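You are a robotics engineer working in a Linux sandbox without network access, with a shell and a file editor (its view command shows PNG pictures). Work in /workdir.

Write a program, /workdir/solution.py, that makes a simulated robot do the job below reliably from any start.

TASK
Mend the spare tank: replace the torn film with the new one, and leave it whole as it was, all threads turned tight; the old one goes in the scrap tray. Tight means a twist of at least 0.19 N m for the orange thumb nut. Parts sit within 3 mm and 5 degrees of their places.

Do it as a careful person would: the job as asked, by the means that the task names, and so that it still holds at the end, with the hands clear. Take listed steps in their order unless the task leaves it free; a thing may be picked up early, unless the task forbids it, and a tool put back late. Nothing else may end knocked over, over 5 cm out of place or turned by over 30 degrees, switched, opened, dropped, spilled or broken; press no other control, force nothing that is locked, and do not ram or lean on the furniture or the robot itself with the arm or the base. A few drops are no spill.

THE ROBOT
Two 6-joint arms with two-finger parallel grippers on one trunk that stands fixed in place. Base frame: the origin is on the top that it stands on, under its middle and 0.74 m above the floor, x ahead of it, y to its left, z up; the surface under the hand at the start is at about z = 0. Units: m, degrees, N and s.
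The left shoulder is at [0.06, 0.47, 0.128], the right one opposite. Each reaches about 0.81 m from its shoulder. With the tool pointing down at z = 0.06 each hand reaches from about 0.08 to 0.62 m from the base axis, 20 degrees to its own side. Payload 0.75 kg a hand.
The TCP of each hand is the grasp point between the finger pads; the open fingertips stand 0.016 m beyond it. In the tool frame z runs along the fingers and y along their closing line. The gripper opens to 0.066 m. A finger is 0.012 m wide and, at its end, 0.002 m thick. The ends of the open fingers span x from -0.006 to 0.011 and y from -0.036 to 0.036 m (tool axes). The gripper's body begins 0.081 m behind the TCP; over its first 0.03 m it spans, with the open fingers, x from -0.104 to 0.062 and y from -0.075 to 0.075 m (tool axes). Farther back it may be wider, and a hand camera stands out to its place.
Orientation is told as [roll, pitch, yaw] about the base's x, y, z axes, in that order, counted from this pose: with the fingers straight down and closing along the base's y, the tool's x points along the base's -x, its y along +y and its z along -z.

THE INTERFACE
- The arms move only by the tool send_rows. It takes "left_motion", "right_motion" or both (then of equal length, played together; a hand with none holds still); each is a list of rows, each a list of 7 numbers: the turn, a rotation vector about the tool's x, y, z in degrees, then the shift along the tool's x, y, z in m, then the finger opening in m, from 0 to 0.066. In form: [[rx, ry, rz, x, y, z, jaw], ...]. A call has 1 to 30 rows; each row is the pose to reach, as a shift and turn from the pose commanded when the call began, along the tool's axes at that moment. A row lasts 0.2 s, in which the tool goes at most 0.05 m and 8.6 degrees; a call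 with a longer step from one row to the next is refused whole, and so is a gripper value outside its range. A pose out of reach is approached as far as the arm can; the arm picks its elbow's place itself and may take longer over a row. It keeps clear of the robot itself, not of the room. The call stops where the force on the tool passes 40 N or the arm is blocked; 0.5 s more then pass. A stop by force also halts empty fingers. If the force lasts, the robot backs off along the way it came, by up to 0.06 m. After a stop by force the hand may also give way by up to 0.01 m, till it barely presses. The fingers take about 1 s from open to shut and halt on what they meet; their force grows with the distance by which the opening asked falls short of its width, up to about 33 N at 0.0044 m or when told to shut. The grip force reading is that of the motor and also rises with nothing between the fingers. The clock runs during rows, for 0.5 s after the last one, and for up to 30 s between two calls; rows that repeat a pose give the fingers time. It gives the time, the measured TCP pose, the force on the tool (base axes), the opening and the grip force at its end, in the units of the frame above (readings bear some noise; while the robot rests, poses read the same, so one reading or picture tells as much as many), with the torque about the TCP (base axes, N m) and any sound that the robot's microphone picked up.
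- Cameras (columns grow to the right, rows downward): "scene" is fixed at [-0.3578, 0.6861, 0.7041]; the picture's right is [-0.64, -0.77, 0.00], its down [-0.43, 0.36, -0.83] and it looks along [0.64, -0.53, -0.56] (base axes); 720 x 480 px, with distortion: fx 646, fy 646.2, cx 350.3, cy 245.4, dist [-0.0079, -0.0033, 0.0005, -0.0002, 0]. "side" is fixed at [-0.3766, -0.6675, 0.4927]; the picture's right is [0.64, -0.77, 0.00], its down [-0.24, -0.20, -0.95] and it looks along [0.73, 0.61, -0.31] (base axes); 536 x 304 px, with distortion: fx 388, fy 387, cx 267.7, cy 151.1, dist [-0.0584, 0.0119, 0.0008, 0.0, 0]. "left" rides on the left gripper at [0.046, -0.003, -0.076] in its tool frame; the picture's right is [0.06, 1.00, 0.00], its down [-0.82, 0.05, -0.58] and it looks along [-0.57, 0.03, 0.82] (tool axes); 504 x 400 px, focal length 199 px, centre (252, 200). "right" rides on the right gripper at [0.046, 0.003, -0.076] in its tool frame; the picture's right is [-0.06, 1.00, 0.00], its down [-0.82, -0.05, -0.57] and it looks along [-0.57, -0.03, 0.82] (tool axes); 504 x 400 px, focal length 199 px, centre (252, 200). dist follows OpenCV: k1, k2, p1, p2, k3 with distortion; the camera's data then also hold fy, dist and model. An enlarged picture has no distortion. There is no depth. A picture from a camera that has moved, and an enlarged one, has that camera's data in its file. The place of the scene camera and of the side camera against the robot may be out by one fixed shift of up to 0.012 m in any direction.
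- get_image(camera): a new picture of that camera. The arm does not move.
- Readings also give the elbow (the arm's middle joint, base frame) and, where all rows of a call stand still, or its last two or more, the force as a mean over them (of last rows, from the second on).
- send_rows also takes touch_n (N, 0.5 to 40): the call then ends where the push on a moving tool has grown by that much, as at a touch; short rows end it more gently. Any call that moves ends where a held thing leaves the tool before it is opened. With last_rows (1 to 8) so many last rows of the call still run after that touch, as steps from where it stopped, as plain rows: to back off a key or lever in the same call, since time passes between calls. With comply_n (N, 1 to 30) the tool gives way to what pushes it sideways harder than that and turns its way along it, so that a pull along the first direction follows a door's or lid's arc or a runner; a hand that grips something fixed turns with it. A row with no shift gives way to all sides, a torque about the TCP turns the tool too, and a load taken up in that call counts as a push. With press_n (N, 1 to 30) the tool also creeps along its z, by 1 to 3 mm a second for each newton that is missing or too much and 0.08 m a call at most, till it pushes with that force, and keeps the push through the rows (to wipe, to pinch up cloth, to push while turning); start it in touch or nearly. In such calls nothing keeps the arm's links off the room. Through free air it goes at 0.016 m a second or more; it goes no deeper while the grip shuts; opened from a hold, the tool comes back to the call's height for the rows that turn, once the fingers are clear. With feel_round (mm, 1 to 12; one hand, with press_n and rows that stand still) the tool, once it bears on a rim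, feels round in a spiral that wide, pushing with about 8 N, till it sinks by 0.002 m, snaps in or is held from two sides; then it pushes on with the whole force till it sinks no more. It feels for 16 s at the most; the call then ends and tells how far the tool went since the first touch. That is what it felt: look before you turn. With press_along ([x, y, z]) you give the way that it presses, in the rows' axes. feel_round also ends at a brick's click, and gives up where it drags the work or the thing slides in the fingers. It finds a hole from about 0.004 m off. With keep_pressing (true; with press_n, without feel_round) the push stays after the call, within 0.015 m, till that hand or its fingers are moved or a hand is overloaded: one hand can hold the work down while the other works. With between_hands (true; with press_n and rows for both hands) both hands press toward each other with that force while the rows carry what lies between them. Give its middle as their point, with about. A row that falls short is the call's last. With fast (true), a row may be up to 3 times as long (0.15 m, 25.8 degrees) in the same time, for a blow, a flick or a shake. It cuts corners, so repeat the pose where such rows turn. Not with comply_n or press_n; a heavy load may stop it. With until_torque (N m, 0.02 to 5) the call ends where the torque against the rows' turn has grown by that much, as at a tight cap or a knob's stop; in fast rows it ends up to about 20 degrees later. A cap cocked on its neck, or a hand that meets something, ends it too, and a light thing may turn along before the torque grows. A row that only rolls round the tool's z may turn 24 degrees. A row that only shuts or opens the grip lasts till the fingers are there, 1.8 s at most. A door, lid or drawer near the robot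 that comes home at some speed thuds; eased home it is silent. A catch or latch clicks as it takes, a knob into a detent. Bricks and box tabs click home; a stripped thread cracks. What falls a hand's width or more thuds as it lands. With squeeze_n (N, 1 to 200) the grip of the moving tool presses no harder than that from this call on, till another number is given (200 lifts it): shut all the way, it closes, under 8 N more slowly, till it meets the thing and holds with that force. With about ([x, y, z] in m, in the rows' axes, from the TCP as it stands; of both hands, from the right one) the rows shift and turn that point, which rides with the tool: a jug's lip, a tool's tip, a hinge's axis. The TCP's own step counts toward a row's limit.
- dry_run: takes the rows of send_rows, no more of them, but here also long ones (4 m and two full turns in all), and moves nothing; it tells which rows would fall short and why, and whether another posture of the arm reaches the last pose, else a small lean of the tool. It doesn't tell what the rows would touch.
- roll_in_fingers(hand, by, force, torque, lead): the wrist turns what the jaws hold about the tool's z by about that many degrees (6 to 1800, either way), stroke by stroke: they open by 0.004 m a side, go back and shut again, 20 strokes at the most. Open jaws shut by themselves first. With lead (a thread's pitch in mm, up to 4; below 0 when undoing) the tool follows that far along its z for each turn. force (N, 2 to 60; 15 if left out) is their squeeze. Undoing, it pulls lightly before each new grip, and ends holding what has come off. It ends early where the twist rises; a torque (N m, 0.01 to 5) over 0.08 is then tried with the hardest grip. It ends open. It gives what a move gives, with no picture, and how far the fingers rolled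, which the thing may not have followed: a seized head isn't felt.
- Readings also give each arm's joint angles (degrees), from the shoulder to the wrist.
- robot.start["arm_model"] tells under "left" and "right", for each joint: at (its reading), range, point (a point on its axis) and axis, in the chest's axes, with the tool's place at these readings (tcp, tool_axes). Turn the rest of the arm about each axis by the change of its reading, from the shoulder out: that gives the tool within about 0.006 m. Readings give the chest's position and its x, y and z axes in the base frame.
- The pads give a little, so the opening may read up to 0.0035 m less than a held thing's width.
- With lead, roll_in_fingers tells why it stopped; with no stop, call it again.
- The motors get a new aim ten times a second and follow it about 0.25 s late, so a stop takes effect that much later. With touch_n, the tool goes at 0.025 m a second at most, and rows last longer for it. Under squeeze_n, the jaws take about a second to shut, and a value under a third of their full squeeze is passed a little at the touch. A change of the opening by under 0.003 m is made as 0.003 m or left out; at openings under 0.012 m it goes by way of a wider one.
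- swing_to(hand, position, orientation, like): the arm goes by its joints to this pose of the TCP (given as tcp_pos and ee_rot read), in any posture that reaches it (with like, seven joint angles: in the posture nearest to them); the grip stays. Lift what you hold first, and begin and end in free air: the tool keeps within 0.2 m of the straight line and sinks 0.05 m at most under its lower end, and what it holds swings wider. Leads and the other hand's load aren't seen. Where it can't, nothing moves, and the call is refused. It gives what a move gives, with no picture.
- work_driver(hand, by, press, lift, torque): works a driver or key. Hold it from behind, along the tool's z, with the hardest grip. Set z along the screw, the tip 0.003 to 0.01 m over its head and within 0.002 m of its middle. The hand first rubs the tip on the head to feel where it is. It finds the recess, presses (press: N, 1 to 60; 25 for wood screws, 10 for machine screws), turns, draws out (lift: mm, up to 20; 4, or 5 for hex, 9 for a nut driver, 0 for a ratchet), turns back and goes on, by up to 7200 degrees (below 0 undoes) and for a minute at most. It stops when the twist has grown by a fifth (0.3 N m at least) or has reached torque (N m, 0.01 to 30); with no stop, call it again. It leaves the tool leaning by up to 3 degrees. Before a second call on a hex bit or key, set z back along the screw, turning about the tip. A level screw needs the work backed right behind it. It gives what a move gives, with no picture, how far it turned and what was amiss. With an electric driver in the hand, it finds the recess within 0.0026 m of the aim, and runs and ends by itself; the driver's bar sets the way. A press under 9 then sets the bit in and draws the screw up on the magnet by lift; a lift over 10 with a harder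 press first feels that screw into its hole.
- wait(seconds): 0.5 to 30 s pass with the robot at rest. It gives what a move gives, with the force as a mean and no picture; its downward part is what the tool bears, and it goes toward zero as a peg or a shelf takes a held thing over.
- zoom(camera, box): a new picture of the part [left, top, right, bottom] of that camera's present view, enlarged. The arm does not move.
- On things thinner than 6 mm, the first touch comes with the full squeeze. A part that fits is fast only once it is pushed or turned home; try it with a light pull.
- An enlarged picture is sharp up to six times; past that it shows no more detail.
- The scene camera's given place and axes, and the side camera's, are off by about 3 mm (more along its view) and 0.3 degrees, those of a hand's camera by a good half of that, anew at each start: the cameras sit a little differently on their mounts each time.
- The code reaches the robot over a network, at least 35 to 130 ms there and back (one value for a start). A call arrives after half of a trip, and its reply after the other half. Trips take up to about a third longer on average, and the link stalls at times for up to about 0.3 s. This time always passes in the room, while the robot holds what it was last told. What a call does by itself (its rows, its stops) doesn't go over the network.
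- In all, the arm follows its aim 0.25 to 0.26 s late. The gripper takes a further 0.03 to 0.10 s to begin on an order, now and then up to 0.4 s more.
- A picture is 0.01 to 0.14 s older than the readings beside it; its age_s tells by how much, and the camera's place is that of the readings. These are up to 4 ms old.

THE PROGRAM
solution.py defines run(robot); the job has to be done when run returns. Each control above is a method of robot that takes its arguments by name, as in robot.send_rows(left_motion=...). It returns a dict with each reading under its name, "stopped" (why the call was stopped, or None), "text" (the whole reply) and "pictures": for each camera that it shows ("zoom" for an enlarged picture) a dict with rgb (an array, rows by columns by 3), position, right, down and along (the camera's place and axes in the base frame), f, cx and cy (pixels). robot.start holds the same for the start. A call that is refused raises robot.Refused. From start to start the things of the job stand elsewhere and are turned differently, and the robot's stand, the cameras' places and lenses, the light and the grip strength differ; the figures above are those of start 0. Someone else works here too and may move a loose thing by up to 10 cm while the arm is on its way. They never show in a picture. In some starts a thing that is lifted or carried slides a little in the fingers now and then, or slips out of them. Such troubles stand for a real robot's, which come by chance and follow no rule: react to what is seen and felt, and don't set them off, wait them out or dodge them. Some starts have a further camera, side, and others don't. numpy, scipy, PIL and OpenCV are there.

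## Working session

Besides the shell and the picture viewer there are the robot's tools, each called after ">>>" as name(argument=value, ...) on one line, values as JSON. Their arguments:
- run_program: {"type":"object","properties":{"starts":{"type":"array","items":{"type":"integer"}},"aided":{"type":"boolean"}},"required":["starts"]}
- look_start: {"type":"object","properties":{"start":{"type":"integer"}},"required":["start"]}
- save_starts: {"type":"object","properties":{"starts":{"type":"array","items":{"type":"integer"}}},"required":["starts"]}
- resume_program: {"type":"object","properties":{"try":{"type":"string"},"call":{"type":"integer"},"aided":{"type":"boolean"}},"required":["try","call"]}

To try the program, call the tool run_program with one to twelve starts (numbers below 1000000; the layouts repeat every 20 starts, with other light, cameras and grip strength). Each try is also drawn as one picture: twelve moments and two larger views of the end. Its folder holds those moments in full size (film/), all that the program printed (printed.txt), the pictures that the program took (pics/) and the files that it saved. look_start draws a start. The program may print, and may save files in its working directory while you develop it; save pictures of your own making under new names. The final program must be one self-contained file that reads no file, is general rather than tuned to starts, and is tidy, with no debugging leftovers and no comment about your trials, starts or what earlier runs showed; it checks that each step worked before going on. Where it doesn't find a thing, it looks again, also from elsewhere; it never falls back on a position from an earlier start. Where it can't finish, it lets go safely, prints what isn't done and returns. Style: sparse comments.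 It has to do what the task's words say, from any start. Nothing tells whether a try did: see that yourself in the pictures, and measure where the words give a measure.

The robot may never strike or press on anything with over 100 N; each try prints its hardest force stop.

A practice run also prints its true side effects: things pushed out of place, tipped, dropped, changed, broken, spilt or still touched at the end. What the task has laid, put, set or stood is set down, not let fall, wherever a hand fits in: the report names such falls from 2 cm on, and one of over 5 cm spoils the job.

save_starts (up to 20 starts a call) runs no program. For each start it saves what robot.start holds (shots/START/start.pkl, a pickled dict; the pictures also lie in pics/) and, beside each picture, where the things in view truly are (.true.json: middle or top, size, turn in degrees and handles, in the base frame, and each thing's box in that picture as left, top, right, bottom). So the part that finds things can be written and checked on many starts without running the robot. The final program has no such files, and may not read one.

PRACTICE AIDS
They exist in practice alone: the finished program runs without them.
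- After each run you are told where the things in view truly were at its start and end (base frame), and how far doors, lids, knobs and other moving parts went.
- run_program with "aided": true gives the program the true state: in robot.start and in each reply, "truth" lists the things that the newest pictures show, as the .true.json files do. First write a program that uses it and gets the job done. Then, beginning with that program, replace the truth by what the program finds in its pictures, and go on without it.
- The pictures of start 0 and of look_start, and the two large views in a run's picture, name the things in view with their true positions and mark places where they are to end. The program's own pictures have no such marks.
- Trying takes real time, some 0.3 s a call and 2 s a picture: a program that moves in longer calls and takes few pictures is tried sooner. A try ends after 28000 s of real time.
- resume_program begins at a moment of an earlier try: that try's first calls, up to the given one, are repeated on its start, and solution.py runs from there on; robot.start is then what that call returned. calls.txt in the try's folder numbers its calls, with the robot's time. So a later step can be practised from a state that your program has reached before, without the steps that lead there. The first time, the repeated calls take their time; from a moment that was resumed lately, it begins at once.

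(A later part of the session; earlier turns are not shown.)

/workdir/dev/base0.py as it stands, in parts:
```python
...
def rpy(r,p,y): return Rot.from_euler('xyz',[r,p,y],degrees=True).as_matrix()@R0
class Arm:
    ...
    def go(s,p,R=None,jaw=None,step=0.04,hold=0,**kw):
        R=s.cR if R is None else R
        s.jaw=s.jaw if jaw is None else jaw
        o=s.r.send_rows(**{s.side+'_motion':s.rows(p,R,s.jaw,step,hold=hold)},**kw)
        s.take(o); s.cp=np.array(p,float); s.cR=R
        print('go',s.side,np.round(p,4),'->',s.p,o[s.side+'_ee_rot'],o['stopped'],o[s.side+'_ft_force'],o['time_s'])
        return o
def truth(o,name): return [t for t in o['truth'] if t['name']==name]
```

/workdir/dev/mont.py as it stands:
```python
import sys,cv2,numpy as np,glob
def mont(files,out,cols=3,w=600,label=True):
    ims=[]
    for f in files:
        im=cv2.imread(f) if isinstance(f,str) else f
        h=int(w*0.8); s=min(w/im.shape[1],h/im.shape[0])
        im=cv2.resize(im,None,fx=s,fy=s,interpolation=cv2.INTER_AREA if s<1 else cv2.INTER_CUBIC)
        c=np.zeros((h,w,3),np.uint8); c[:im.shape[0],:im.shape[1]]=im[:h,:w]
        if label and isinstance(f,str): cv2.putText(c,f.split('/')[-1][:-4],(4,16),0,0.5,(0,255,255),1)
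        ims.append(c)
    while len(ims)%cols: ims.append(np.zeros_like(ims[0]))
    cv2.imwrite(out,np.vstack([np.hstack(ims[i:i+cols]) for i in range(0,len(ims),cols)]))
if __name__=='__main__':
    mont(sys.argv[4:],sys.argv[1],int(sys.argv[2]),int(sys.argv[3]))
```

View /tmp/a.png

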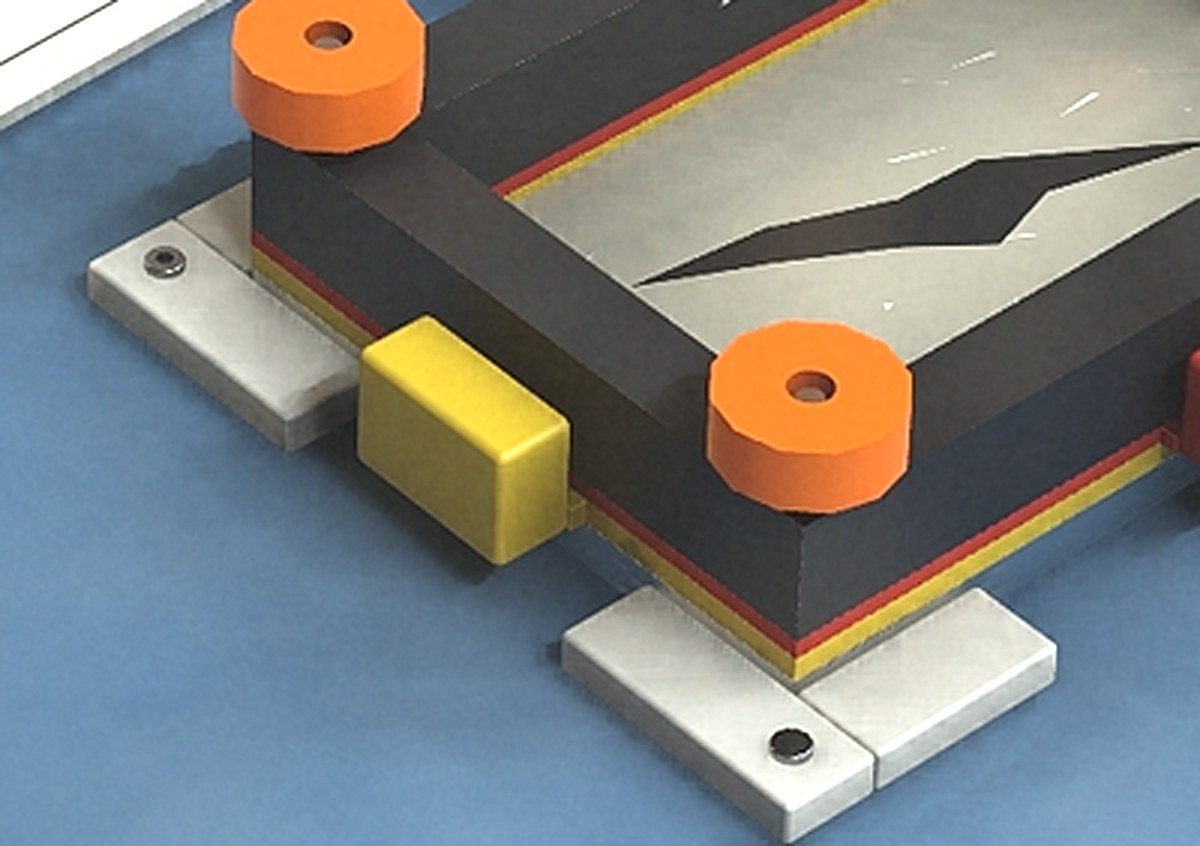

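```bash
cd /workdir; cat > dev/vision.py <<'E'
"""Mend the spare tank: nuts off, rim and gasket aside, torn film to scrap, then rebuild with the new film."""
import cv2
import numpy as np
from scipy.spatial.transform import Rotation

# ---------------------------------------------------------------- poses


def pose(position=(0, 0, 0), rotation=np.eye(3)):
    T = np.eye(4)
    T[:3, :3] = rotation
    T[:3, 3] = position
    return T


def turn(x=0.0, y=0.0, z=0.0):
    return Rotation.from_euler('xyz', [x, y, z], degrees=True).as_matrix()


def flat(x, y, z=0.0, yaw=0.0):
    return pose((x, y, z), turn(z=yaw))


def inv(T):
    return pose(-T[:3, :3].T @ T[:3, 3], T[:3, :3].T)


def apply(T, points):
    return np.asarray(points, float) @ T[:3, :3].T + T[:3, 3]


def rotvec(R):
    return Rotation.from_matrix(R).as_rotvec(degrees=True)


def rotmat(v):
    return Rotation.from_rotvec(v, degrees=True).as_matrix()


def yaw_of(T):
    return float(np.degrees(np.arctan2(T[1, 0] - T[0, 1], T[0, 0] + T[1, 1])))


def tilt_of(T):
    return float(np.degrees(np.arccos(np.clip(T[2, 2], -1, 1))))


def wrap(angle, period=360.0):
    return (angle + period / 2) % period - period / 2


def norm(v):
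    return float(np.linalg.norm(v))


def unit(v):
    return v / (np.linalg.norm(v, axis=-1, keepdims=True) + 1e-12)


# ---------------------------------------------------------------- pictures

OTHER, ORANGE, RED, YELLOW, GREEN, WHITE, BLACK, STEEL, SHEET, HIDDEN = range(10)


def ramp(x, lo, hi):
    return np.clip((x - lo) / (hi - lo), 0, 1)


def colour_scores(rgb):
    """Membership (0 to 1) of RGB values in each colour class, along a new last axis."""
    shape = rgb.shape[:-1]
    hsv = cv2.cvtColor(rgb.reshape(-1, 1, 3).astype(np.float32), cv2.COLOR_RGB2HSV).reshape(*shape, 3)
    h, s, v = hsv[..., 0], hsv[..., 1], hsv[..., 2]

    def hue(centre, full, none):
        return ramp(np.abs(wrap(h - centre)), none, full)

    out = np.zeros(shape + (10,), np.float32)
    out[..., ORANGE] = hue(22, 9, 15) * ramp(s, 0.45, 0.6) * ramp(v, 45, 70)
    out[..., RED] = hue(-3, 10, 17) * ramp(s, 0.35, 0.5) * ramp(v, 35, 55)
    out[..., YELLOW] = hue(51, 11, 19) * ramp(s, 0.4, 0.55) * ramp(v, 35, 55)
    out[..., GREEN] = hue(132, 28, 42) * ramp(s, 0.25, 0.4) * ramp(v, 25, 45)
    out[..., WHITE] = ramp(s, 0.3, 0.2) * ramp(v, 70, 105)
    out[..., BLACK] = ramp(v, 100, 70) * ramp(s * v, 38, 22)
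    out[..., STEEL] = ramp(s, 0.4, 0.25)
    out[..., SHEET] = ramp(s, 0.4, 0.28) * ramp(v, 60, 90)
    return out


class View:
    """One picture with its camera; `hidden` marks the pixels that the robot's own fingers cover."""

    def __init__(self, picture):
        self.rgb = np.asarray(picture['rgb'])[..., :3].astype(np.float32)
        self.f, self.centre = picture['f'], np.array([picture['cx'], picture['cy']]) - 0.5
        if picture.get('dist') is not None:
            K = np.array([[self.f, 0, self.centre[0]], [0, picture.get('fy', self.f), self.centre[1]], [0, 0, 1]])
            square = K.copy()
            square[1, 1] = self.f
            self.rgb = cv2.undistort(self.rgb, K, np.array(picture['dist'], float), None, square)
        self.eye = np.array(picture['position'], float)
        self.axes = Rotation.from_matrix([picture['right'], picture['down'], picture['along']]).as_matrix()
        self.size = np.array(self.rgb.shape[1::-1])
        self.hidden = np.zeros(self.rgb.shape[:2], np.uint8)
        self.smooth = cv2.GaussianBlur(self.rgb, (0, 0), 0.6)

    def project(self, points):
        q = (np.asarray(points, float) - self.eye) @ self.axes.T
        return q[..., :2] / np.maximum(q[..., 2:], 1e-4) * self.f + self.centre

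    def depth(self, points):
        return (np.asarray(points, float) - self.eye) @ self.axes[2]

    def rays(self, pixels):
        q = (np.asarray(pixels, float) - self.centre) / self.f
        return q @ self.axes[:2] + self.axes[2]

    def on_level(self, pixels, z):
        d = self.rays(pixels)
        return self.eye + d * ((z - self.eye[2]) / np.minimum(d[..., 2:], -1e-3))

    def shows(self, pixels, margin=0.0):
        ok = np.all((pixels >= margin) & (pixels <= self.size - 1 - margin), axis=-1)
        ij = np.clip(np.round(pixels), 0, self.size - 1).astype(int)
        return ok & (self.hidden[ij[..., 1], ij[..., 0]] == 0)

    def sample(self, pixels):
        grid = pixels.reshape(len(pixels), -1, 2).astype(np.float32)
        out = cv2.remap(self.smooth, grid, None, cv2.INTER_LINEAR, borderMode=cv2.BORDER_REPLICATE)
        return out.reshape(pixels.shape[:-1] + (3,))


# ---------------------------------------------------------------- shapes


class Shape:
    """A rigid part made of coloured boxes and upright cylinders, with points along its edges."""

    def __init__(self):
        self.boxes, self.cylinders, self.edges = [], [], np.zeros((0, 8))

    def line(self, a, b, radius, colour, spacing=0.002):
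        n = max(2, int(norm(b - a) / spacing))
        points = a + (b - a) * ((np.arange(n) + 0.5) / n)[:, None]
        for r in ([radius, -radius] if radius else [0.0]):
            self.edges = np.vstack([self.edges, np.c_[points, np.tile([*unit(b - a), r, colour], (n, 1))]])

    def circle(self, x, y, z, r, colour, spacing=0.0015):
        a = np.linspace(0, 2 * np.pi, max(12, int(2 * np.pi * r / spacing)), endpoint=False)
        zero = np.zeros_like(a)
        rows = np.c_[x + r * np.cos(a), y + r * np.sin(a), z + zero, -np.sin(a), np.cos(a), zero, zero, colour + zero]
        self.edges = np.vstack([self.edges, rows])

    def box(self, xs, ys, zs, colour, radius=0.0):
        lo, hi = np.sort([xs, ys, zs], axis=1).T / 1000.0
        radius /= 1000.0
        self.boxes.append([*(lo + 0.25 * radius), *(hi - 0.25 * radius), colour])
        ends = np.array([lo + radius, hi - radius])
        for axis in range(3):
            for i in range(2):
                for j in range(2):
                    a, b = ends.copy()
                    for other, k in (((axis + 1) % 3, i), ((axis + 2) % 3, j)):
                        a[other] = b[other] = ends[k, other]
                    self.line(a, b, radius, colour)
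        return self

    def frame(self, outer, inner, zs, colour):
        for s in (-1, 1):
            self.box((s * inner[0], s * outer[0]), (-outer[1], outer[1]), zs, colour)
            self.box((-inner[0], inner[0]), (s * inner[1], s * outer[1]), zs, colour)
        return self

    def cylinder(self, x, y, r, zs, colour):
        x, y, r, z0, z1 = np.array([x, y, r, *zs]) / 1000.0
        self.cylinders.append([x, y, r, z0, z1, colour])
        self.circle(x, y, z0, r, colour)
        self.circle(x, y, z1, r, colour)
        self.line(np.array([x, y, z0]), np.array([x, y, z1]), r, colour, 0.0015)
        return self

    def cast(self, eye, rays):
        """Depth and colour at which each ray first meets the shape, in the shape's own axes."""
        rays = np.where(np.abs(rays) < 1e-9, 1e-9, rays)
        depths, colours = [], []
        for box in self.boxes:
            a, b = (box[:3] - eye) / rays, (box[3:6] - eye) / rays
            near, far = np.minimum(a, b).max(1), np.maximum(a, b).min(1)
            depths.append(np.where((near < far) & (near > 0), near, np.inf))
            colours.append(box[6])
        for x, y, r, z0, z1, colour in self.cylinders:
            o = eye[:2] - (x, y)
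            qa, qb = (rays[:, :2] ** 2).sum(1), rays[:, :2] @ o
            root = np.sqrt(np.maximum(qb ** 2 - qa * (o @ o - r * r), 0))
            a, b = (z0 - eye[2]) / rays[:, 2], (z1 - eye[2]) / rays[:, 2]
            near = np.maximum((-qb - root) / qa, np.minimum(a, b))
            far = np.minimum((-qb + root) / qa, np.maximum(a, b))
            depths.append(np.where((near < far) & (near > 0), near, np.inf))
            colours.append(colour)
        depths = np.array(depths)
        return depths.min(0), np.array(colours, int)[depths.argmin(0)]


def cast(view, pixels, bodies):
    """Depth, colour and index of the first of the (shape, pose) bodies behind each pixel."""
    rays = view.rays(pixels)
    depth, colour, index = np.full(len(rays), np.inf), np.full(len(rays), OTHER), np.full(len(rays), -1)
    for i, (shape, T) in enumerate(bodies):
        d, c = shape.cast(apply(inv(T), view.eye), rays @ T[:3, :3])
        first = d < depth
        depth[first], colour[first], index[first] = d[first], c[first], i
    return depth, colour, index


def outline(view, bodies, others):
    """The edge points of the bodies that should show as a change of colour, with their outward normals."""
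    rows = np.vstack([np.c_[apply(T, s.edges[:, :3]), s.edges[:, 3:6] @ T[:3, :3].T, s.edges[:, 6:]] for s, T in bodies])
    points = rows[:, :3] + rows[:, 6:7] * unit(np.cross(rows[:, 3:6], rows[:, :3] - view.eye))
    pixels = view.project(points)
    keep = (view.depth(points) > 0.02) & view.shows(pixels, 3)
    rows, points, pixels = rows[keep], points[keep], pixels[keep]
    along = view.project(points + 1e-4 * rows[:, 3:6]) - pixels
    normals = unit(along[:, ::-1] * (1, -1))
    depth, own = view.depth(points), rows[:, 7].astype(int)
    (da, ca, _), (db, cb, _) = (cast(view, pixels + s * 1.2 * normals, bodies + others) for s in (-1, 1))
    slack = 0.002 + 5 * depth / view.f
    a_is_own = (ca == own) & (np.abs(da - depth) < slack) & (db > depth - slack)
    b_is_own = (cb == own) & (np.abs(db - depth) < slack) & (da > depth - slack)
    steep = np.linalg.norm(along, axis=1) < 0.3e-4 * view.f / depth
    keep = (ca != cb) & (a_is_own | b_is_own) & (ca != HIDDEN) & (cb != HIDDEN) & ~steep
    normals[b_is_own] *= -1
    return points[keep], normals[keep], own[keep], np.where(b_is_own, ca, cb)[keep]


def find_edges(view, points, normals, inside, outside, reach):
    """Search along each normal for the expected change of colour; gives the pixels found and their quality."""
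    pixels = view.project(points)
    steps = np.arange(-reach - 3, reach + 3.01, 0.5)
    line = pixels[:, None] + steps[None, :, None] * normals[:, None]
    side = normals[:, None, ::-1] * (1, -1)
    profile = (view.sample(line) + view.sample(line + side) + view.sample(line - side)) / 3
    scores = colour_scores(profile)
    n = np.arange(len(points))
    own, beyond = scores[n, :, inside], scores[n, :, outside]
    beyond[outside == OTHER] = 1.0
    strength = np.linalg.norm(profile[:, 7:-3] - profile[:, 3:-7], axis=2)
    colours = np.maximum(own[:, :-10], own[:, 2:-8]) * (1 - np.minimum(own[:, 10:], own[:, 8:-2]))
    colours *= (0.4 + 0.6 * beyond[:, 10:]) * view.shows(line[:, 5:-5])
    peak = np.zeros(strength.shape, bool)
    peak[:, 1:-1] = (strength[:, 1:-1] >= strength[:, :-2]) & (strength[:, 1:-1] > strength[:, 2:])
    quality = colours * ramp(strength, 5, 30) * peak
    offsets = steps[5:-5]
    best = np.clip((quality * np.exp(-0.5 * (offsets / reach) ** 2)).argmax(1), 1, len(offsets) - 2)
    a, b, c = strength[n, best - 1], strength[n, best], strength[n, best + 1]
    shift = offsets[best] + 0.5 * np.clip(0.5 * (a - c) / np.minimum(a - 2 * b + c, -1e-6), -0.5, 0.5)
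    return pixels + shift[:, None] * normals, quality[n, best]


class Fit:
    """The result of `fit`: the motion that lays the bodies onto the pictures, and how well they then match."""

    def __init__(self, motion, matched, expected, spread):
        self.motion, self.matched, self.spread = motion, matched, spread
        self.share = matched / max(expected, 1)


def fit(views, bodies, others=(), reaches=(4, 2, 1, 1), sure_of=(10, 10, 10, 5, 5, 5), about=None):
    """Move the bodies as one until their edges lie on the pictures.

    `reaches` are the search distances in mm; `sure_of` is the doubt in the first guess (mm and degrees).
    """
    about = bodies[0][1][:3, 3] if about is None else about
    prior = np.diag(1 / np.array(sure_of, float) ** 2)
    x, H, matched, expected = np.zeros(6), prior, 0, 0

    def motion(x):
        R = rotmat(x[3:])
        return pose(about + x[:3] / 1000 - R @ about, R)

    for reach in reaches:
        M, found, expected = motion(x), [], 0
        moved = [(shape, M @ T) for shape, T in bodies]
        for view in views:
            points, normals, inside, outside = outline(view, moved, list(others))
            if len(points):
                pixels = float(np.clip(reach * view.f / 1000 / np.median(view.depth(points)), 2, 60))
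                seen, quality = find_edges(view, points, normals, inside, outside, round(pixels))
                good = quality > 0.25
                expected += len(points)
                found.append((view, apply(inv(M), points[good]), normals[good], seen[good], quality[good], pixels))
        if sum(len(f[1]) for f in found) < 6:
            return Fit(motion(x), 0, expected, np.array(sure_of, float))
        for step in range(5):
            H, g, matched = prior.copy(), -prior @ x, 0
            M = motion(x)
            for view, points, normals, seen, quality, pixels in found:
                P = apply(M, points)
                now = view.project(P)
                error = ((seen - now) * normals).sum(1)
                q = (now - view.centre) / view.f
                grad = (normals @ view.axes[:2] - (normals * q).sum(1)[:, None] * view.axes[2]) * (view.f / view.depth(P))[:, None]
                J = np.c_[grad / 1000, np.cross(P - about - x[:3] / 1000, grad) * np.pi / 180]
                scale = max(0.6, pixels * 0.6 ** (step + 1))
                w = quality / (1 + (error / scale) ** 2) ** 2 / (4 * scale ** 2)
                H += J.T @ (J * w[:, None])
                g += J.T @ (w * error)
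                matched += int((np.abs(error) < max(1.0, 0.4e-3 * view.f / np.median(view.depth(P)))).sum()) if len(P) else 0
            x = x + np.linalg.solve(H, g)
    return Fit(motion(x), matched, expected, np.sqrt(np.diag(np.linalg.inv(H))))
E
cat > dev/parts.py <<'E'


# ---------------------------------------------------------------- the tank's parts (mm; x across, y along the tank)

G = dict(ox=56, oy=83, ix=41, iy=68, tw=15, t0=4, t1=16, tr=1.5, nr=13.3, nz=5, sz=6, s0=1, s1=21, sx=20, sy=55, sr=0.8, hr=3.3, cr=6)
STUDS = np.array([[sx * 0.0485, sy * 0.0755, 0.0] for sx in (-1, 1) for sy in (-1, 1)])


def make(G):
    OUTER, INNER = (G['ox'], G['oy']), (G['ix'], G['iy'])
    def film(colour):
        shape = Shape().frame(OUTER, INNER, (0, 4), colour)
        shape.box((-INNER[0], INNER[0]), (-INNER[1], INNER[1]), (1.5, 2), SHEET)
        for s in (-1, 1):
            shape.box((-G['tw'], G['tw']), (s * (83 + G['t0']), s * (83 + G['t1'])), (0, 20), colour, G['tr'])
            shape.box((-G['tw'], G['tw']), (s * 83, s * (84 + G['t0'])), (0, 4), colour)
        return shape
    gasket = Shape().frame(OUTER, INNER, (0, 3), RED)
    for s in (-1, 1):
        gasket.box((s * (56 + G['t0']), s * (56 + G['t1'])), (-G['tw'], G['tw']), (0, 18), RED, G['tr'])
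        gasket.box((s * 56, s * (57 + G['t0'])), (-G['tw'], G['tw']), (0, 3), RED)
    rim = Shape().frame(OUTER, INNER, (0, 20), BLACK)
    nut = Shape().cylinder(0, 0, G['nr'], (G['nz'], 15), ORANGE).cylinder(0, 0, G['cr'], (0, G['nz']), ORANGE)
    stops = Shape()
    for sx in (-1, 1):
        for sy in (-1, 1):
            stops.box((sx * G['sx'], sx * (56 + G['s1'])), (sy * (83 + G['s0']), sy * (83 + G['s1'])), (0, G['sz']), WHITE, G['sr'])
            stops.box((sx * (56 + G['s0']), sx * (56 + G['s1'])), (sy * G['sy'], sy * (84 + G['s0'])), (0, G['sz']), WHITE, G['sr'])
    plate = Shape().frame(OUTER, INNER, (0, 8), HIDDEN)
    return dict(old=film(YELLOW), new=film(GREEN), gasket=gasket, rim=rim, nut=nut, stops=stops, plate=plate)
E
cat > dev/tools.py <<'E'
import json,sys,os,glob
sys.path.insert(0,'/workdir/dev')
exec(open('/workdir/dev/vision.py').read()); exec(open('/workdir/dev/parts.py').read())
from mont import mont
np.set_printoptions(precision=4,suppress=True,linewidth=150)
def load(f):
    f=f[:-4] if f.endswith('.png') else f
    d=json.load(open(f+'.json')); d['rgb']=cv2.imread(f+'.png')[...,::-1].copy(); return d
def draw(view,bodies,others=(),s=2,found=True):
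    im=cv2.resize(np.clip(view.rgb*1.2,0,255).astype(np.uint8)[...,::-1],None,fx=s,fy=s,interpolation=cv2.INTER_CUBIC)
    cs,_=cv2.findContours(cv2.resize(view.hidden,None,fx=s,fy=s,interpolation=cv2.INTER_NEAREST),cv2.RETR_LIST,cv2.CHAIN_APPROX_NONE)
    cv2.drawContours(im,cs,-1,(255,255,0),1)
    if not bodies: return im
    P,N,a,b=outline(view,bodies,list(others))
    if len(P)==0: return im
    px=view.project(P); seen,q=find_edges(view,P,N,a,b,2)
    for p,e,qq in zip(px,seen,q):
        cv2.circle(im,tuple(((p+.5)*s*16-8).astype(int)),20,(0,255,0) if qq>.25 and norm(p-e)<1 else (255,0,255),-1,cv2.LINE_AA,4)
    return im
def whole(S,T):
    return [(S['stops'],T),(S['plate'],T),(S['old'],T@flat(0,0,.008)),(S['gasket'],T@flat(0,0,.012)),(S['rim'],T@flat(0,0,.015))]+[(S['nut'],T@flat(x,y,.035)) for x,y,_ in STUDS]
E
cat > dev/t2.py <<'E'
from tools import *
import time
S=make(G); ims=[]
for n in ['019_zoom','003_right','011_zoom','013_zoom']:
    v=View(load('runs/002_start0/pics/'+n)); T=flat(.24,.06)
    t=time.time(); r=fit([v],whole(S,T),reaches=(8,4,2,1,1)); T=r.motion@T
    print(n,T[:3,3],rotvec(T[:3,:3]),r.matched,r.share,r.spread,time.time()-t)
    ims.append(draw(v,whole(S,T)))
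mont(ims,'/tmp/a.png',2,900)
E
python3 dev/t2.py
```

```text
019_zoom [ 0.2436  0.053  -0.002 ] [-0.0778 -0.4015  0.0641] 1308 0.7893783946891973 [0.3055 0.3273 0.3424 0.0384 0.0381 0.0327] 0.3395998477935791
003_right [ 0.2417  0.0575 -0.0023] [-0.9606  0.5453 -1.2005] 609 0.4624145785876993 [0.1787 0.1035 0.2217 0.2394 0.2244 0.0894] 0.2896747589111328
011_zoom [ 0.244   0.0589 -0.0038] [-0.6292  0.0239 -1.3843] 475 0.4170324846356453 [0.101  0.1721 0.1823 0.1462 0.1108 0.072 ] 0.21094298362731934
013_zoom [ 0.2447  0.0591 -0.0037] [-0.521   0.044  -1.4022] 392 0.5552407932011332 [0.1362 0.1256 0.2713 0.1869 0.0845 0.091 ] 0.16575241088867188
```

View /tmp/a.png

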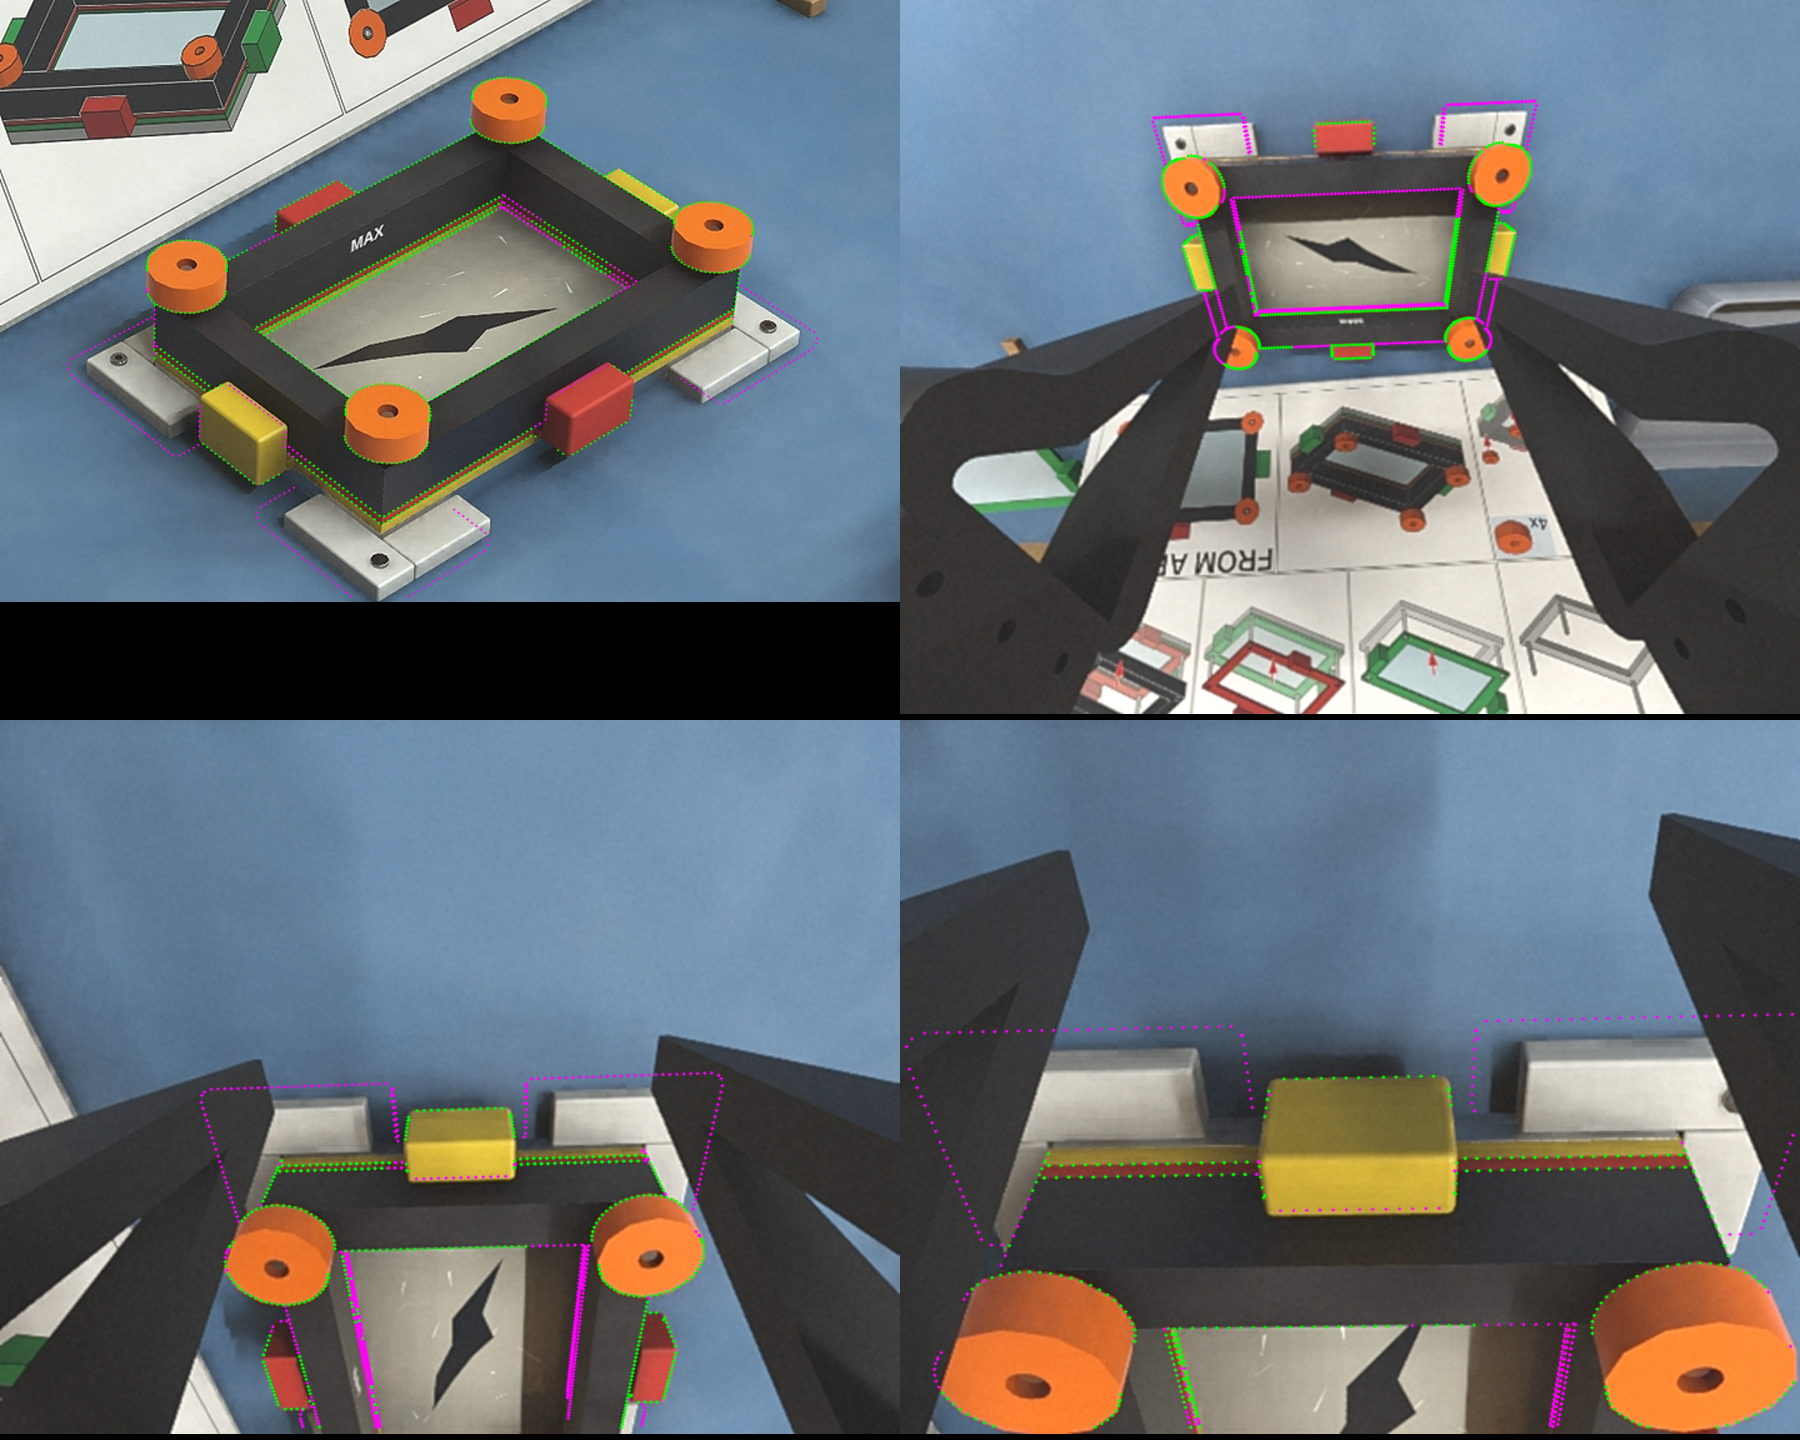

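```bash
cd /workdir; cat dev/base0.py > solution.py; cat >> solution.py <<'E'
def run(robot):
    c=np.array(truth(robot.start,'steel bottom plate')[0]['centre'])
    L=Arm(robot,'left'); R=Arm(robot,'right')
    log=[]
    def pic(a,tag,box=None):
        o=robot.get_image(camera=a.side) if box is None else robot.zoom(camera=a.side,box=box)
        p=list(o['pictures'].values())[0]
        log.append(dict(tag=tag,pic=p,o={k:v for k,v in a.o.items() if k not in('pictures','truth','text')},side=a.side,cp=a.cp.copy(),cR=a.cR.copy()))
    o=L.go([0.2,0.3,0.2],rpy(0,0,0))
    o=R.go([0.25,-0.2,0.2],rpy(0,0,0))
    o=R.go([0.2,-0.17,0.04],rpy(0,0,-90))
    for j in (0.066,0.045,0.03,0.015,0.0):
        R.go(R.cp,jaw=j,hold=5); pic(R,'f'); pic(R,'fz',[140,110,364,288])
    R.go(R.cp,jaw=0.066,hold=5)
    R.go([c[0],c[1]-0.15,0.1],rpy(0,0,0))
    R.go([c[0],c[1]-0.13,0.07],rpy(0,0,90))
    pic(R,'g',[140,110,364,288])
    R.go([c[0]-0.05,c[1]-0.10,0.05],rpy(0,0,45)) if False else None
    R.go([c[0]-0.09,c[1]-0.13,0.06],rpy(0,0,45)); pic(R,'g',[140,110,364,288])
    R.go([c[0]-0.11,c[1]-0.075,0.06],rpy(0,0,0)); pic(R,'g',[140,110,364,288])
    R.go([c[0]-0.11,c[1],0.06],rpy(0,0,0)); pic(R,'g',[140,110,364,288])
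    p0=np.array([c[0]-0.0485,c[1]-0.0755,0.09])
    R.go(p0,rpy(0,0,45)); pic(R,'s')
    for ax in range(3):
        for d in [2,4,6,8,12,10,8,6,4,0,-4,0]:
            p=p0.copy(); p[ax]+=d/1000
            R.go(p); 
            if d in (6,12,0,-4): pic(R,'s')
    pickle.dump(log,open('log.pkl','wb'))
E
```

```text
(no output)
```

>>> run_program(starts=[0], aided=true)

```text
start 0: the program ran to its end; ended at 66 s after 84 calls; force stops 0; side effects: none; picture: runs/003_start0/film.png
truly, at the start (base frame, m): new film middle [0.47, -0.322, 0.01], turned 95.0 degrees; red gasket middle [0.24, 0.06, 0.021], turned -90.0 degrees; black tank rim middle [0.24, 0.06, 0.025], turned -90.0 degrees; orange thumb nut middle [0.191, 0.136, 0.042], turned -90.0 degrees; orange thumb nut middle [0.192, -0.015, 0.042], turned -90.0 degrees; orange thumb nut middle [0.288, 0.136, 0.042], turned -90.0 degrees; orange thumb nut middle [0.289, -0.015, 0.042], turned -90.0 degrees; torn film middle [0.24, 0.06, 0.018], turned -90.0 degrees; scrap top [0.365, 0.43, 0.004], turned -90.0 degrees; leaflet middle [0.449, 0.053, 0.133], turned -87.0 degrees; steel bottom plate middle [0.24, 0.06, 0.024], turned -90.0 degrees; wooden rest middle [0.35, -0.28, 0.004], turned -90.0 degrees; scrap tray middle [0.365, 0.43, 0.015], turned -90.0 degrees
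truly, at the end (base frame, m): new film middle [0.47, -0.322, 0.01], turned 95.0 degrees; red gasket middle [0.24, 0.06, 0.021], turned -90.0 degrees; black tank rim middle [0.24, 0.06, 0.025], turned -90.0 degrees; orange thumb nut middle [0.191, 0.136, 0.042], turned -90.0 degrees; orange thumb nut middle [0.192, -0.015, 0.042], turned -90.0 degrees; orange thumb nut middle [0.288, 0.136, 0.042], turned -90.0 degrees; orange thumb nut middle [0.289, -0.015, 0.042], turned -90.0 degrees; torn film middle [0.24, 0.06, 0.018], turned -90.0 degrees; scrap top [0.365, 0.43, 0.004], turned -90.0 degrees; steel bottom plate middle [0.24, 0.06, 0.024], turned -90.0 degrees; leaflet middle [0.449, 0.053, 0.133], turned -87.0 degrees; scrap tray middle [0.365, 0.43, 0.015], turned -90.0 degrees; wooden rest middle [0.35, -0.28, 0.004], turned -90.0 degrees
 ] -> [ 0.1912 -0.014   0.086 ] [-0.7, 0.4, 45.1] None [-1.4, -1.7, -0.7] 46.2
go right [ 0.1915 -0.0095  0.09  ] -> [ 0.1919 -0.012   0.089 ] [-0.5, 0.1, 45.1] None [-0.4, -2.2, -0.8] 47.0
go right [ 0.1915 -0.0075  0.09  ] -> [ 0.1923 -0.0107  0.0903] [-0.4, -0.1, 45.1] None [-1.1, -3.3, -0.5] 48.0
go right [ 0.1915 -0.0035  0.09  ] -> [ 0.1935 -0.0067  0.0904] [-0.4, -0.1, 45.1] None [-0.3, -3.7, -0.7] 48.8
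go right [ 0.1915 -0.0055  0.09  ] -> [ 0.1935 -0.0066  0.0904] [-0.4, -0.1, 45.2] None [0.2, -1.0, 0.3] 49.8
go right [ 0.1915 -0.0075  0.09  ] -> [ 0.1932 -0.0069  0.0894] [-0.4, -0.1, 45.2] None [-0.3, 2.7, 1.2] 50.6
go right [ 0.1915 -0.0095  0.09  ] -> [ 0.1926 -0.0089  0.0859] [-0.6, 0.2, 45.2] None [0.7, 2.1, -0.3] 51.5
go right [ 0.1915 -0.0115  0.09  ] -> [ 0.1922 -0.0104  0.0837] [-0.7, 0.4, 45.2] None [0.7, 2.8, 1.4] 52.4
go right [ 0.1915 -0.0155  0.09  ] -> [ 0.1912 -0.0138  0.083 ] [-0.8, 0.5, 45.2] None [2.0, 4.0, -1.1] 53.3
go right [ 0.1915 -0.0195  0.09  ] -> [ 0.19   -0.0185  0.0832] [-0.7, 0.4, 45.3] None [1.5, 4.2, -1.2] 54.2
go right [ 0.1915 -0.0155  0.09  ] -> [ 0.1902 -0.0179  0.0849] [-0.7, 0.4, 45.3] None [-0.4, -0.7, -1.1] 55.2
go right [ 0.1915 -0.0155  0.092 ] -> [ 0.1903 -0.0181  0.0866] [-0.8, 0.5, 45.3] None [-0.3, -1.6, -0.9] 56.2
go right [ 0.1915 -0.0155  0.094 ] -> [ 0.1902 -0.0181  0.0877] [-0.8, 0.6, 45.2] None [-0.4, -0.7, -2.4] 57.0
go right [ 0.1915 -0.0155  0.096 ] -> [ 0.1903 -0.0182  0.0888] [-0.9, 0.8, 45.2] None [0.2, -0.3, -1.5] 57.8
go right [ 0.1915 -0.0155  0.098 ] -> [ 0.1903 -0.0179  0.0902] [-0.9, 0.7, 45.2] None [-1.3, 0.0, -1.3] 58.8
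go right [ 0.1915 -0.0155  0.102 ] -> [ 0.1905 -0.0176  0.0931] [-0.9, 0.8, 45.2] None [0.7, -0.2, -1.2] 59.6
go right [ 0.1915 -0.0155  0.1   ] -> [ 0.1906 -0.0168  0.0936] [-0.8, 0.6, 45.2] None [0.5, 1.7, 0.4] 60.6
go right [ 0.1915 -0.0155  0.098 ] -> [ 0.1912 -0.0154  0.0936] [-0.6, 0.2, 45.2] None [-0.8, 2.1, -0.7] 61.4
go right [ 0.1915 -0.0155  0.096 ] -> [ 0.1914 -0.0149  0.0936] [-0.5, 0.1, 45.2] None [0.9, 2.2, -0.3] 62.3
go right [ 0.1915 -0.0155  0.094 ] -> [ 0.1917 -0.014   0.0935] [-0.4, -0.1, 45.2] None [0.4, 2.2, -0.3] 63.2
go right [ 0.1915 -0.0155  0.09  ] -> [ 0.1916 -0.0137  0.0914] [-0.3, -0.4, 45.2] None [-0.2, 1.9, 0.8] 64.1
go right [ 0.1915 -0.0155  0.086 ] -> [ 0.1917 -0.0142  0.0882] [-0.2, -0.5, 45.2] None [-0.9, 1.2, 1.3] 65.0
go right [ 0.1915 -0.0155  0.09  ] -> [ 0.1911 -0.0156  0.0881] [-0.4, -0.1, 45.2] None [-0.5, -1.2, 0.7] 66.0
```

```bash
cd /workdir; ls runs; cut -c1-150 runs/*003*/printed.txt | tail -38
```

```text
002_start0
003_start0
go right [0.13 0.06 0.06] -> [0.1344 0.0574 0.0594] [-0.5, -0.5, 0.1] None [0.1, -4.4, -0.3] 31.6
go right [ 0.1915 -0.0155  0.09  ] -> [ 0.191  -0.0139  0.0835] [-0.8, 0.4, 44.9] None [0.9, 4.2, -0.5] 33.6
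go right [ 0.1935 -0.0155  0.09  ] -> [ 0.1918 -0.0145  0.0833] [-0.8, 0.5, 45.3] None [1.4, 4.3, -0.5] 34.6
go right [ 0.1955 -0.0155  0.09  ] -> [ 0.1939 -0.015   0.0832] [-0.8, 0.4, 45.2] None [-0.5, 1.5, -1.0] 35.4
go right [ 0.1975 -0.0155  0.09  ] -> [ 0.1957 -0.016   0.0835] [-0.8, 0.5, 45.3] None [0.0, 0.2, -0.9] 36.2
go right [ 0.1995 -0.0155  0.09  ] -> [ 0.1979 -0.0164  0.0837] [-0.8, 0.5, 45.2] None [0.1, -0.1, -1.0] 37.2
go right [ 0.2035 -0.0155  0.09  ] -> [ 0.2014 -0.0174  0.0847] [-0.8, 0.5, 45.2] None [-0.4, -1.5, -1.1] 38.0
go right [ 0.2015 -0.0155  0.09  ] -> [ 0.2015 -0.0173  0.0849] [-0.8, 0.5, 45.2] None [-0.9, -0.7, -1.3] 39.0
go right [ 0.1995 -0.0155  0.09  ] -> [ 0.2017 -0.0166  0.085 ] [-0.7, 0.3, 45.2] None [0.8, 1.3, 1.0] 39.8
go right [ 0.1975 -0.0155  0.09  ] -> [ 0.2017 -0.0166  0.0851] [-0.7, 0.3, 45.1] None [0.6, 2.4, -0.2] 40.7
go right [ 0.1955 -0.0155  0.09  ] -> [ 0.2004 -0.0162  0.0847] [-0.6, 0.3, 45.0] None [0.7, 2.4, 0.3] 41.6
go right [ 0.1915 -0.0155  0.09  ] -> [ 0.1957 -0.0154  0.0843] [-0.7, 0.3, 45.1] None [0.4, 3.4, 0.0] 42.4
go right [ 0.1875 -0.0155  0.09  ] -> [ 0.191  -0.015   0.0833] [-0.8, 0.5, 45.1] None [1.5, 3.6, -0.3] 43.4
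go right [ 0.1915 -0.0155  0.09  ] -> [ 0.1909 -0.0151  0.0833] [-0.8, 0.5, 45.1] None [0.9, 2.8, -1.2] 44.4
go right [ 0.1915 -0.0135  0.09  ] -> [ 0.1907 -0.0156  0.0836] [-0.8, 0.6, 45.1] None [0.9, -1.1, -1.0] 45.4
go right [ 0.1915 -0.0115  0.09  ] -> [ 0.1912 -0.014   0.086 ] [-0.7, 0.4, 45.1] None [-1.4, -1.7, -0.7] 46.2
go right [ 0.1915 -0.0095  0.09  ] -> [ 0.1919 -0.012   0.089 ] [-0.5, 0.1, 45.1] None [-0.4, -2.2, -0.8] 47.0
go right [ 0.1915 -0.0075  0.09  ] -> [ 0.1923 -0.0107  0.0903] [-0.4, -0.1, 45.1] None [-1.1, -3.3, -0.5] 48.0
go right [ 0.1915 -0.0035  0.09  ] -> [ 0.1935 -0.0067  0.0904] [-0.4, -0.1, 45.1] None [-0.3, -3.7, -0.7] 48.8
go right [ 0.1915 -0.0055  0.09  ] -> [ 0.1935 -0.0066  0.0904] [-0.4, -0.1, 45.2] None [0.2, -1.0, 0.3] 49.8
go right [ 0.1915 -0.0075  0.09  ] -> [ 0.1932 -0.0069  0.0894] [-0.4, -0.1, 45.2] None [-0.3, 2.7, 1.2] 50.6
go right [ 0.1915 -0.0095  0.09  ] -> [ 0.1926 -0.0089  0.0859] [-0.6, 0.2, 45.2] None [0.7, 2.1, -0.3] 51.5
go right [ 0.1915 -0.0115  0.09  ] -> [ 0.1922 -0.0104  0.0837] [-0.7, 0.4, 45.2] None [0.7, 2.8, 1.4] 52.4
go right [ 0.1915 -0.0155  0.09  ] -> [ 0.1912 -0.0138  0.083 ] [-0.8, 0.5, 45.2] None [2.0, 4.0, -1.1] 53.3
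go right [ 0.1915 -0.0195  0.09  ] -> [ 0.19   -0.0185  0.0832] [-0.7, 0.4, 45.3] None [1.5, 4.2, -1.2] 54.2
go right [ 0.1915 -0.0155  0.09  ] -> [ 0.1902 -0.0179  0.0849] [-0.7, 0.4, 45.3] None [-0.4, -0.7, -1.1] 55.2
go right [ 0.1915 -0.0155  0.092 ] -> [ 0.1903 -0.0181  0.0866] [-0.8, 0.5, 45.3] None [-0.3, -1.6, -0.9] 56.2
go right [ 0.1915 -0.0155  0.094 ] -> [ 0.1902 -0.0181  0.0877] [-0.8, 0.6, 45.2] None [-0.4, -0.7, -2.4] 57.0
go right [ 0.1915 -0.0155  0.096 ] -> [ 0.1903 -0.0182  0.0888] [-0.9, 0.8, 45.2] None [0.2, -0.3, -1.5] 57.8
go right [ 0.1915 -0.0155  0.098 ] -> [ 0.1903 -0.0179  0.0902] [-0.9, 0.7, 45.2] None [-1.3, 0.0, -1.3] 58.8
go right [ 0.1915 -0.0155  0.102 ] -> [ 0.1905 -0.0176  0.0931] [-0.9, 0.8, 45.2] None [0.7, -0.2, -1.2] 59.6
go right [ 0.1915 -0.0155  0.1   ] -> [ 0.1906 -0.0168  0.0936] [-0.8, 0.6, 45.2] None [0.5, 1.7, 0.4] 60.6
go right [ 0.1915 -0.0155  0.098 ] -> [ 0.1912 -0.0154  0.0936] [-0.6, 0.2, 45.2] None [-0.8, 2.1, -0.7] 61.4
go right [ 0.1915 -0.0155  0.096 ] -> [ 0.1914 -0.0149  0.0936] [-0.5, 0.1, 45.2] None [0.9, 2.2, -0.3] 62.3
go right [ 0.1915 -0.0155  0.094 ] -> [ 0.1917 -0.014   0.0935] [-0.4, -0.1, 45.2] None [0.4, 2.2, -0.3] 63.2
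go right [ 0.1915 -0.0155  0.09  ] -> [ 0.1916 -0.0137  0.0914] [-0.3, -0.4, 45.2] None [-0.2, 1.9, 0.8] 64.1
go right [ 0.1915 -0.0155  0.086 ] -> [ 0.1917 -0.0142  0.0882] [-0.2, -0.5, 45.2] None [-0.9, 1.2, 1.3] 65.0
go right [ 0.1915 -0.0155  0.09  ] -> [ 0.1911 -0.0156  0.0881] [-0.4, -0.1, 45.2] None [-0.5, -1.2, 0.7] 66.0
```

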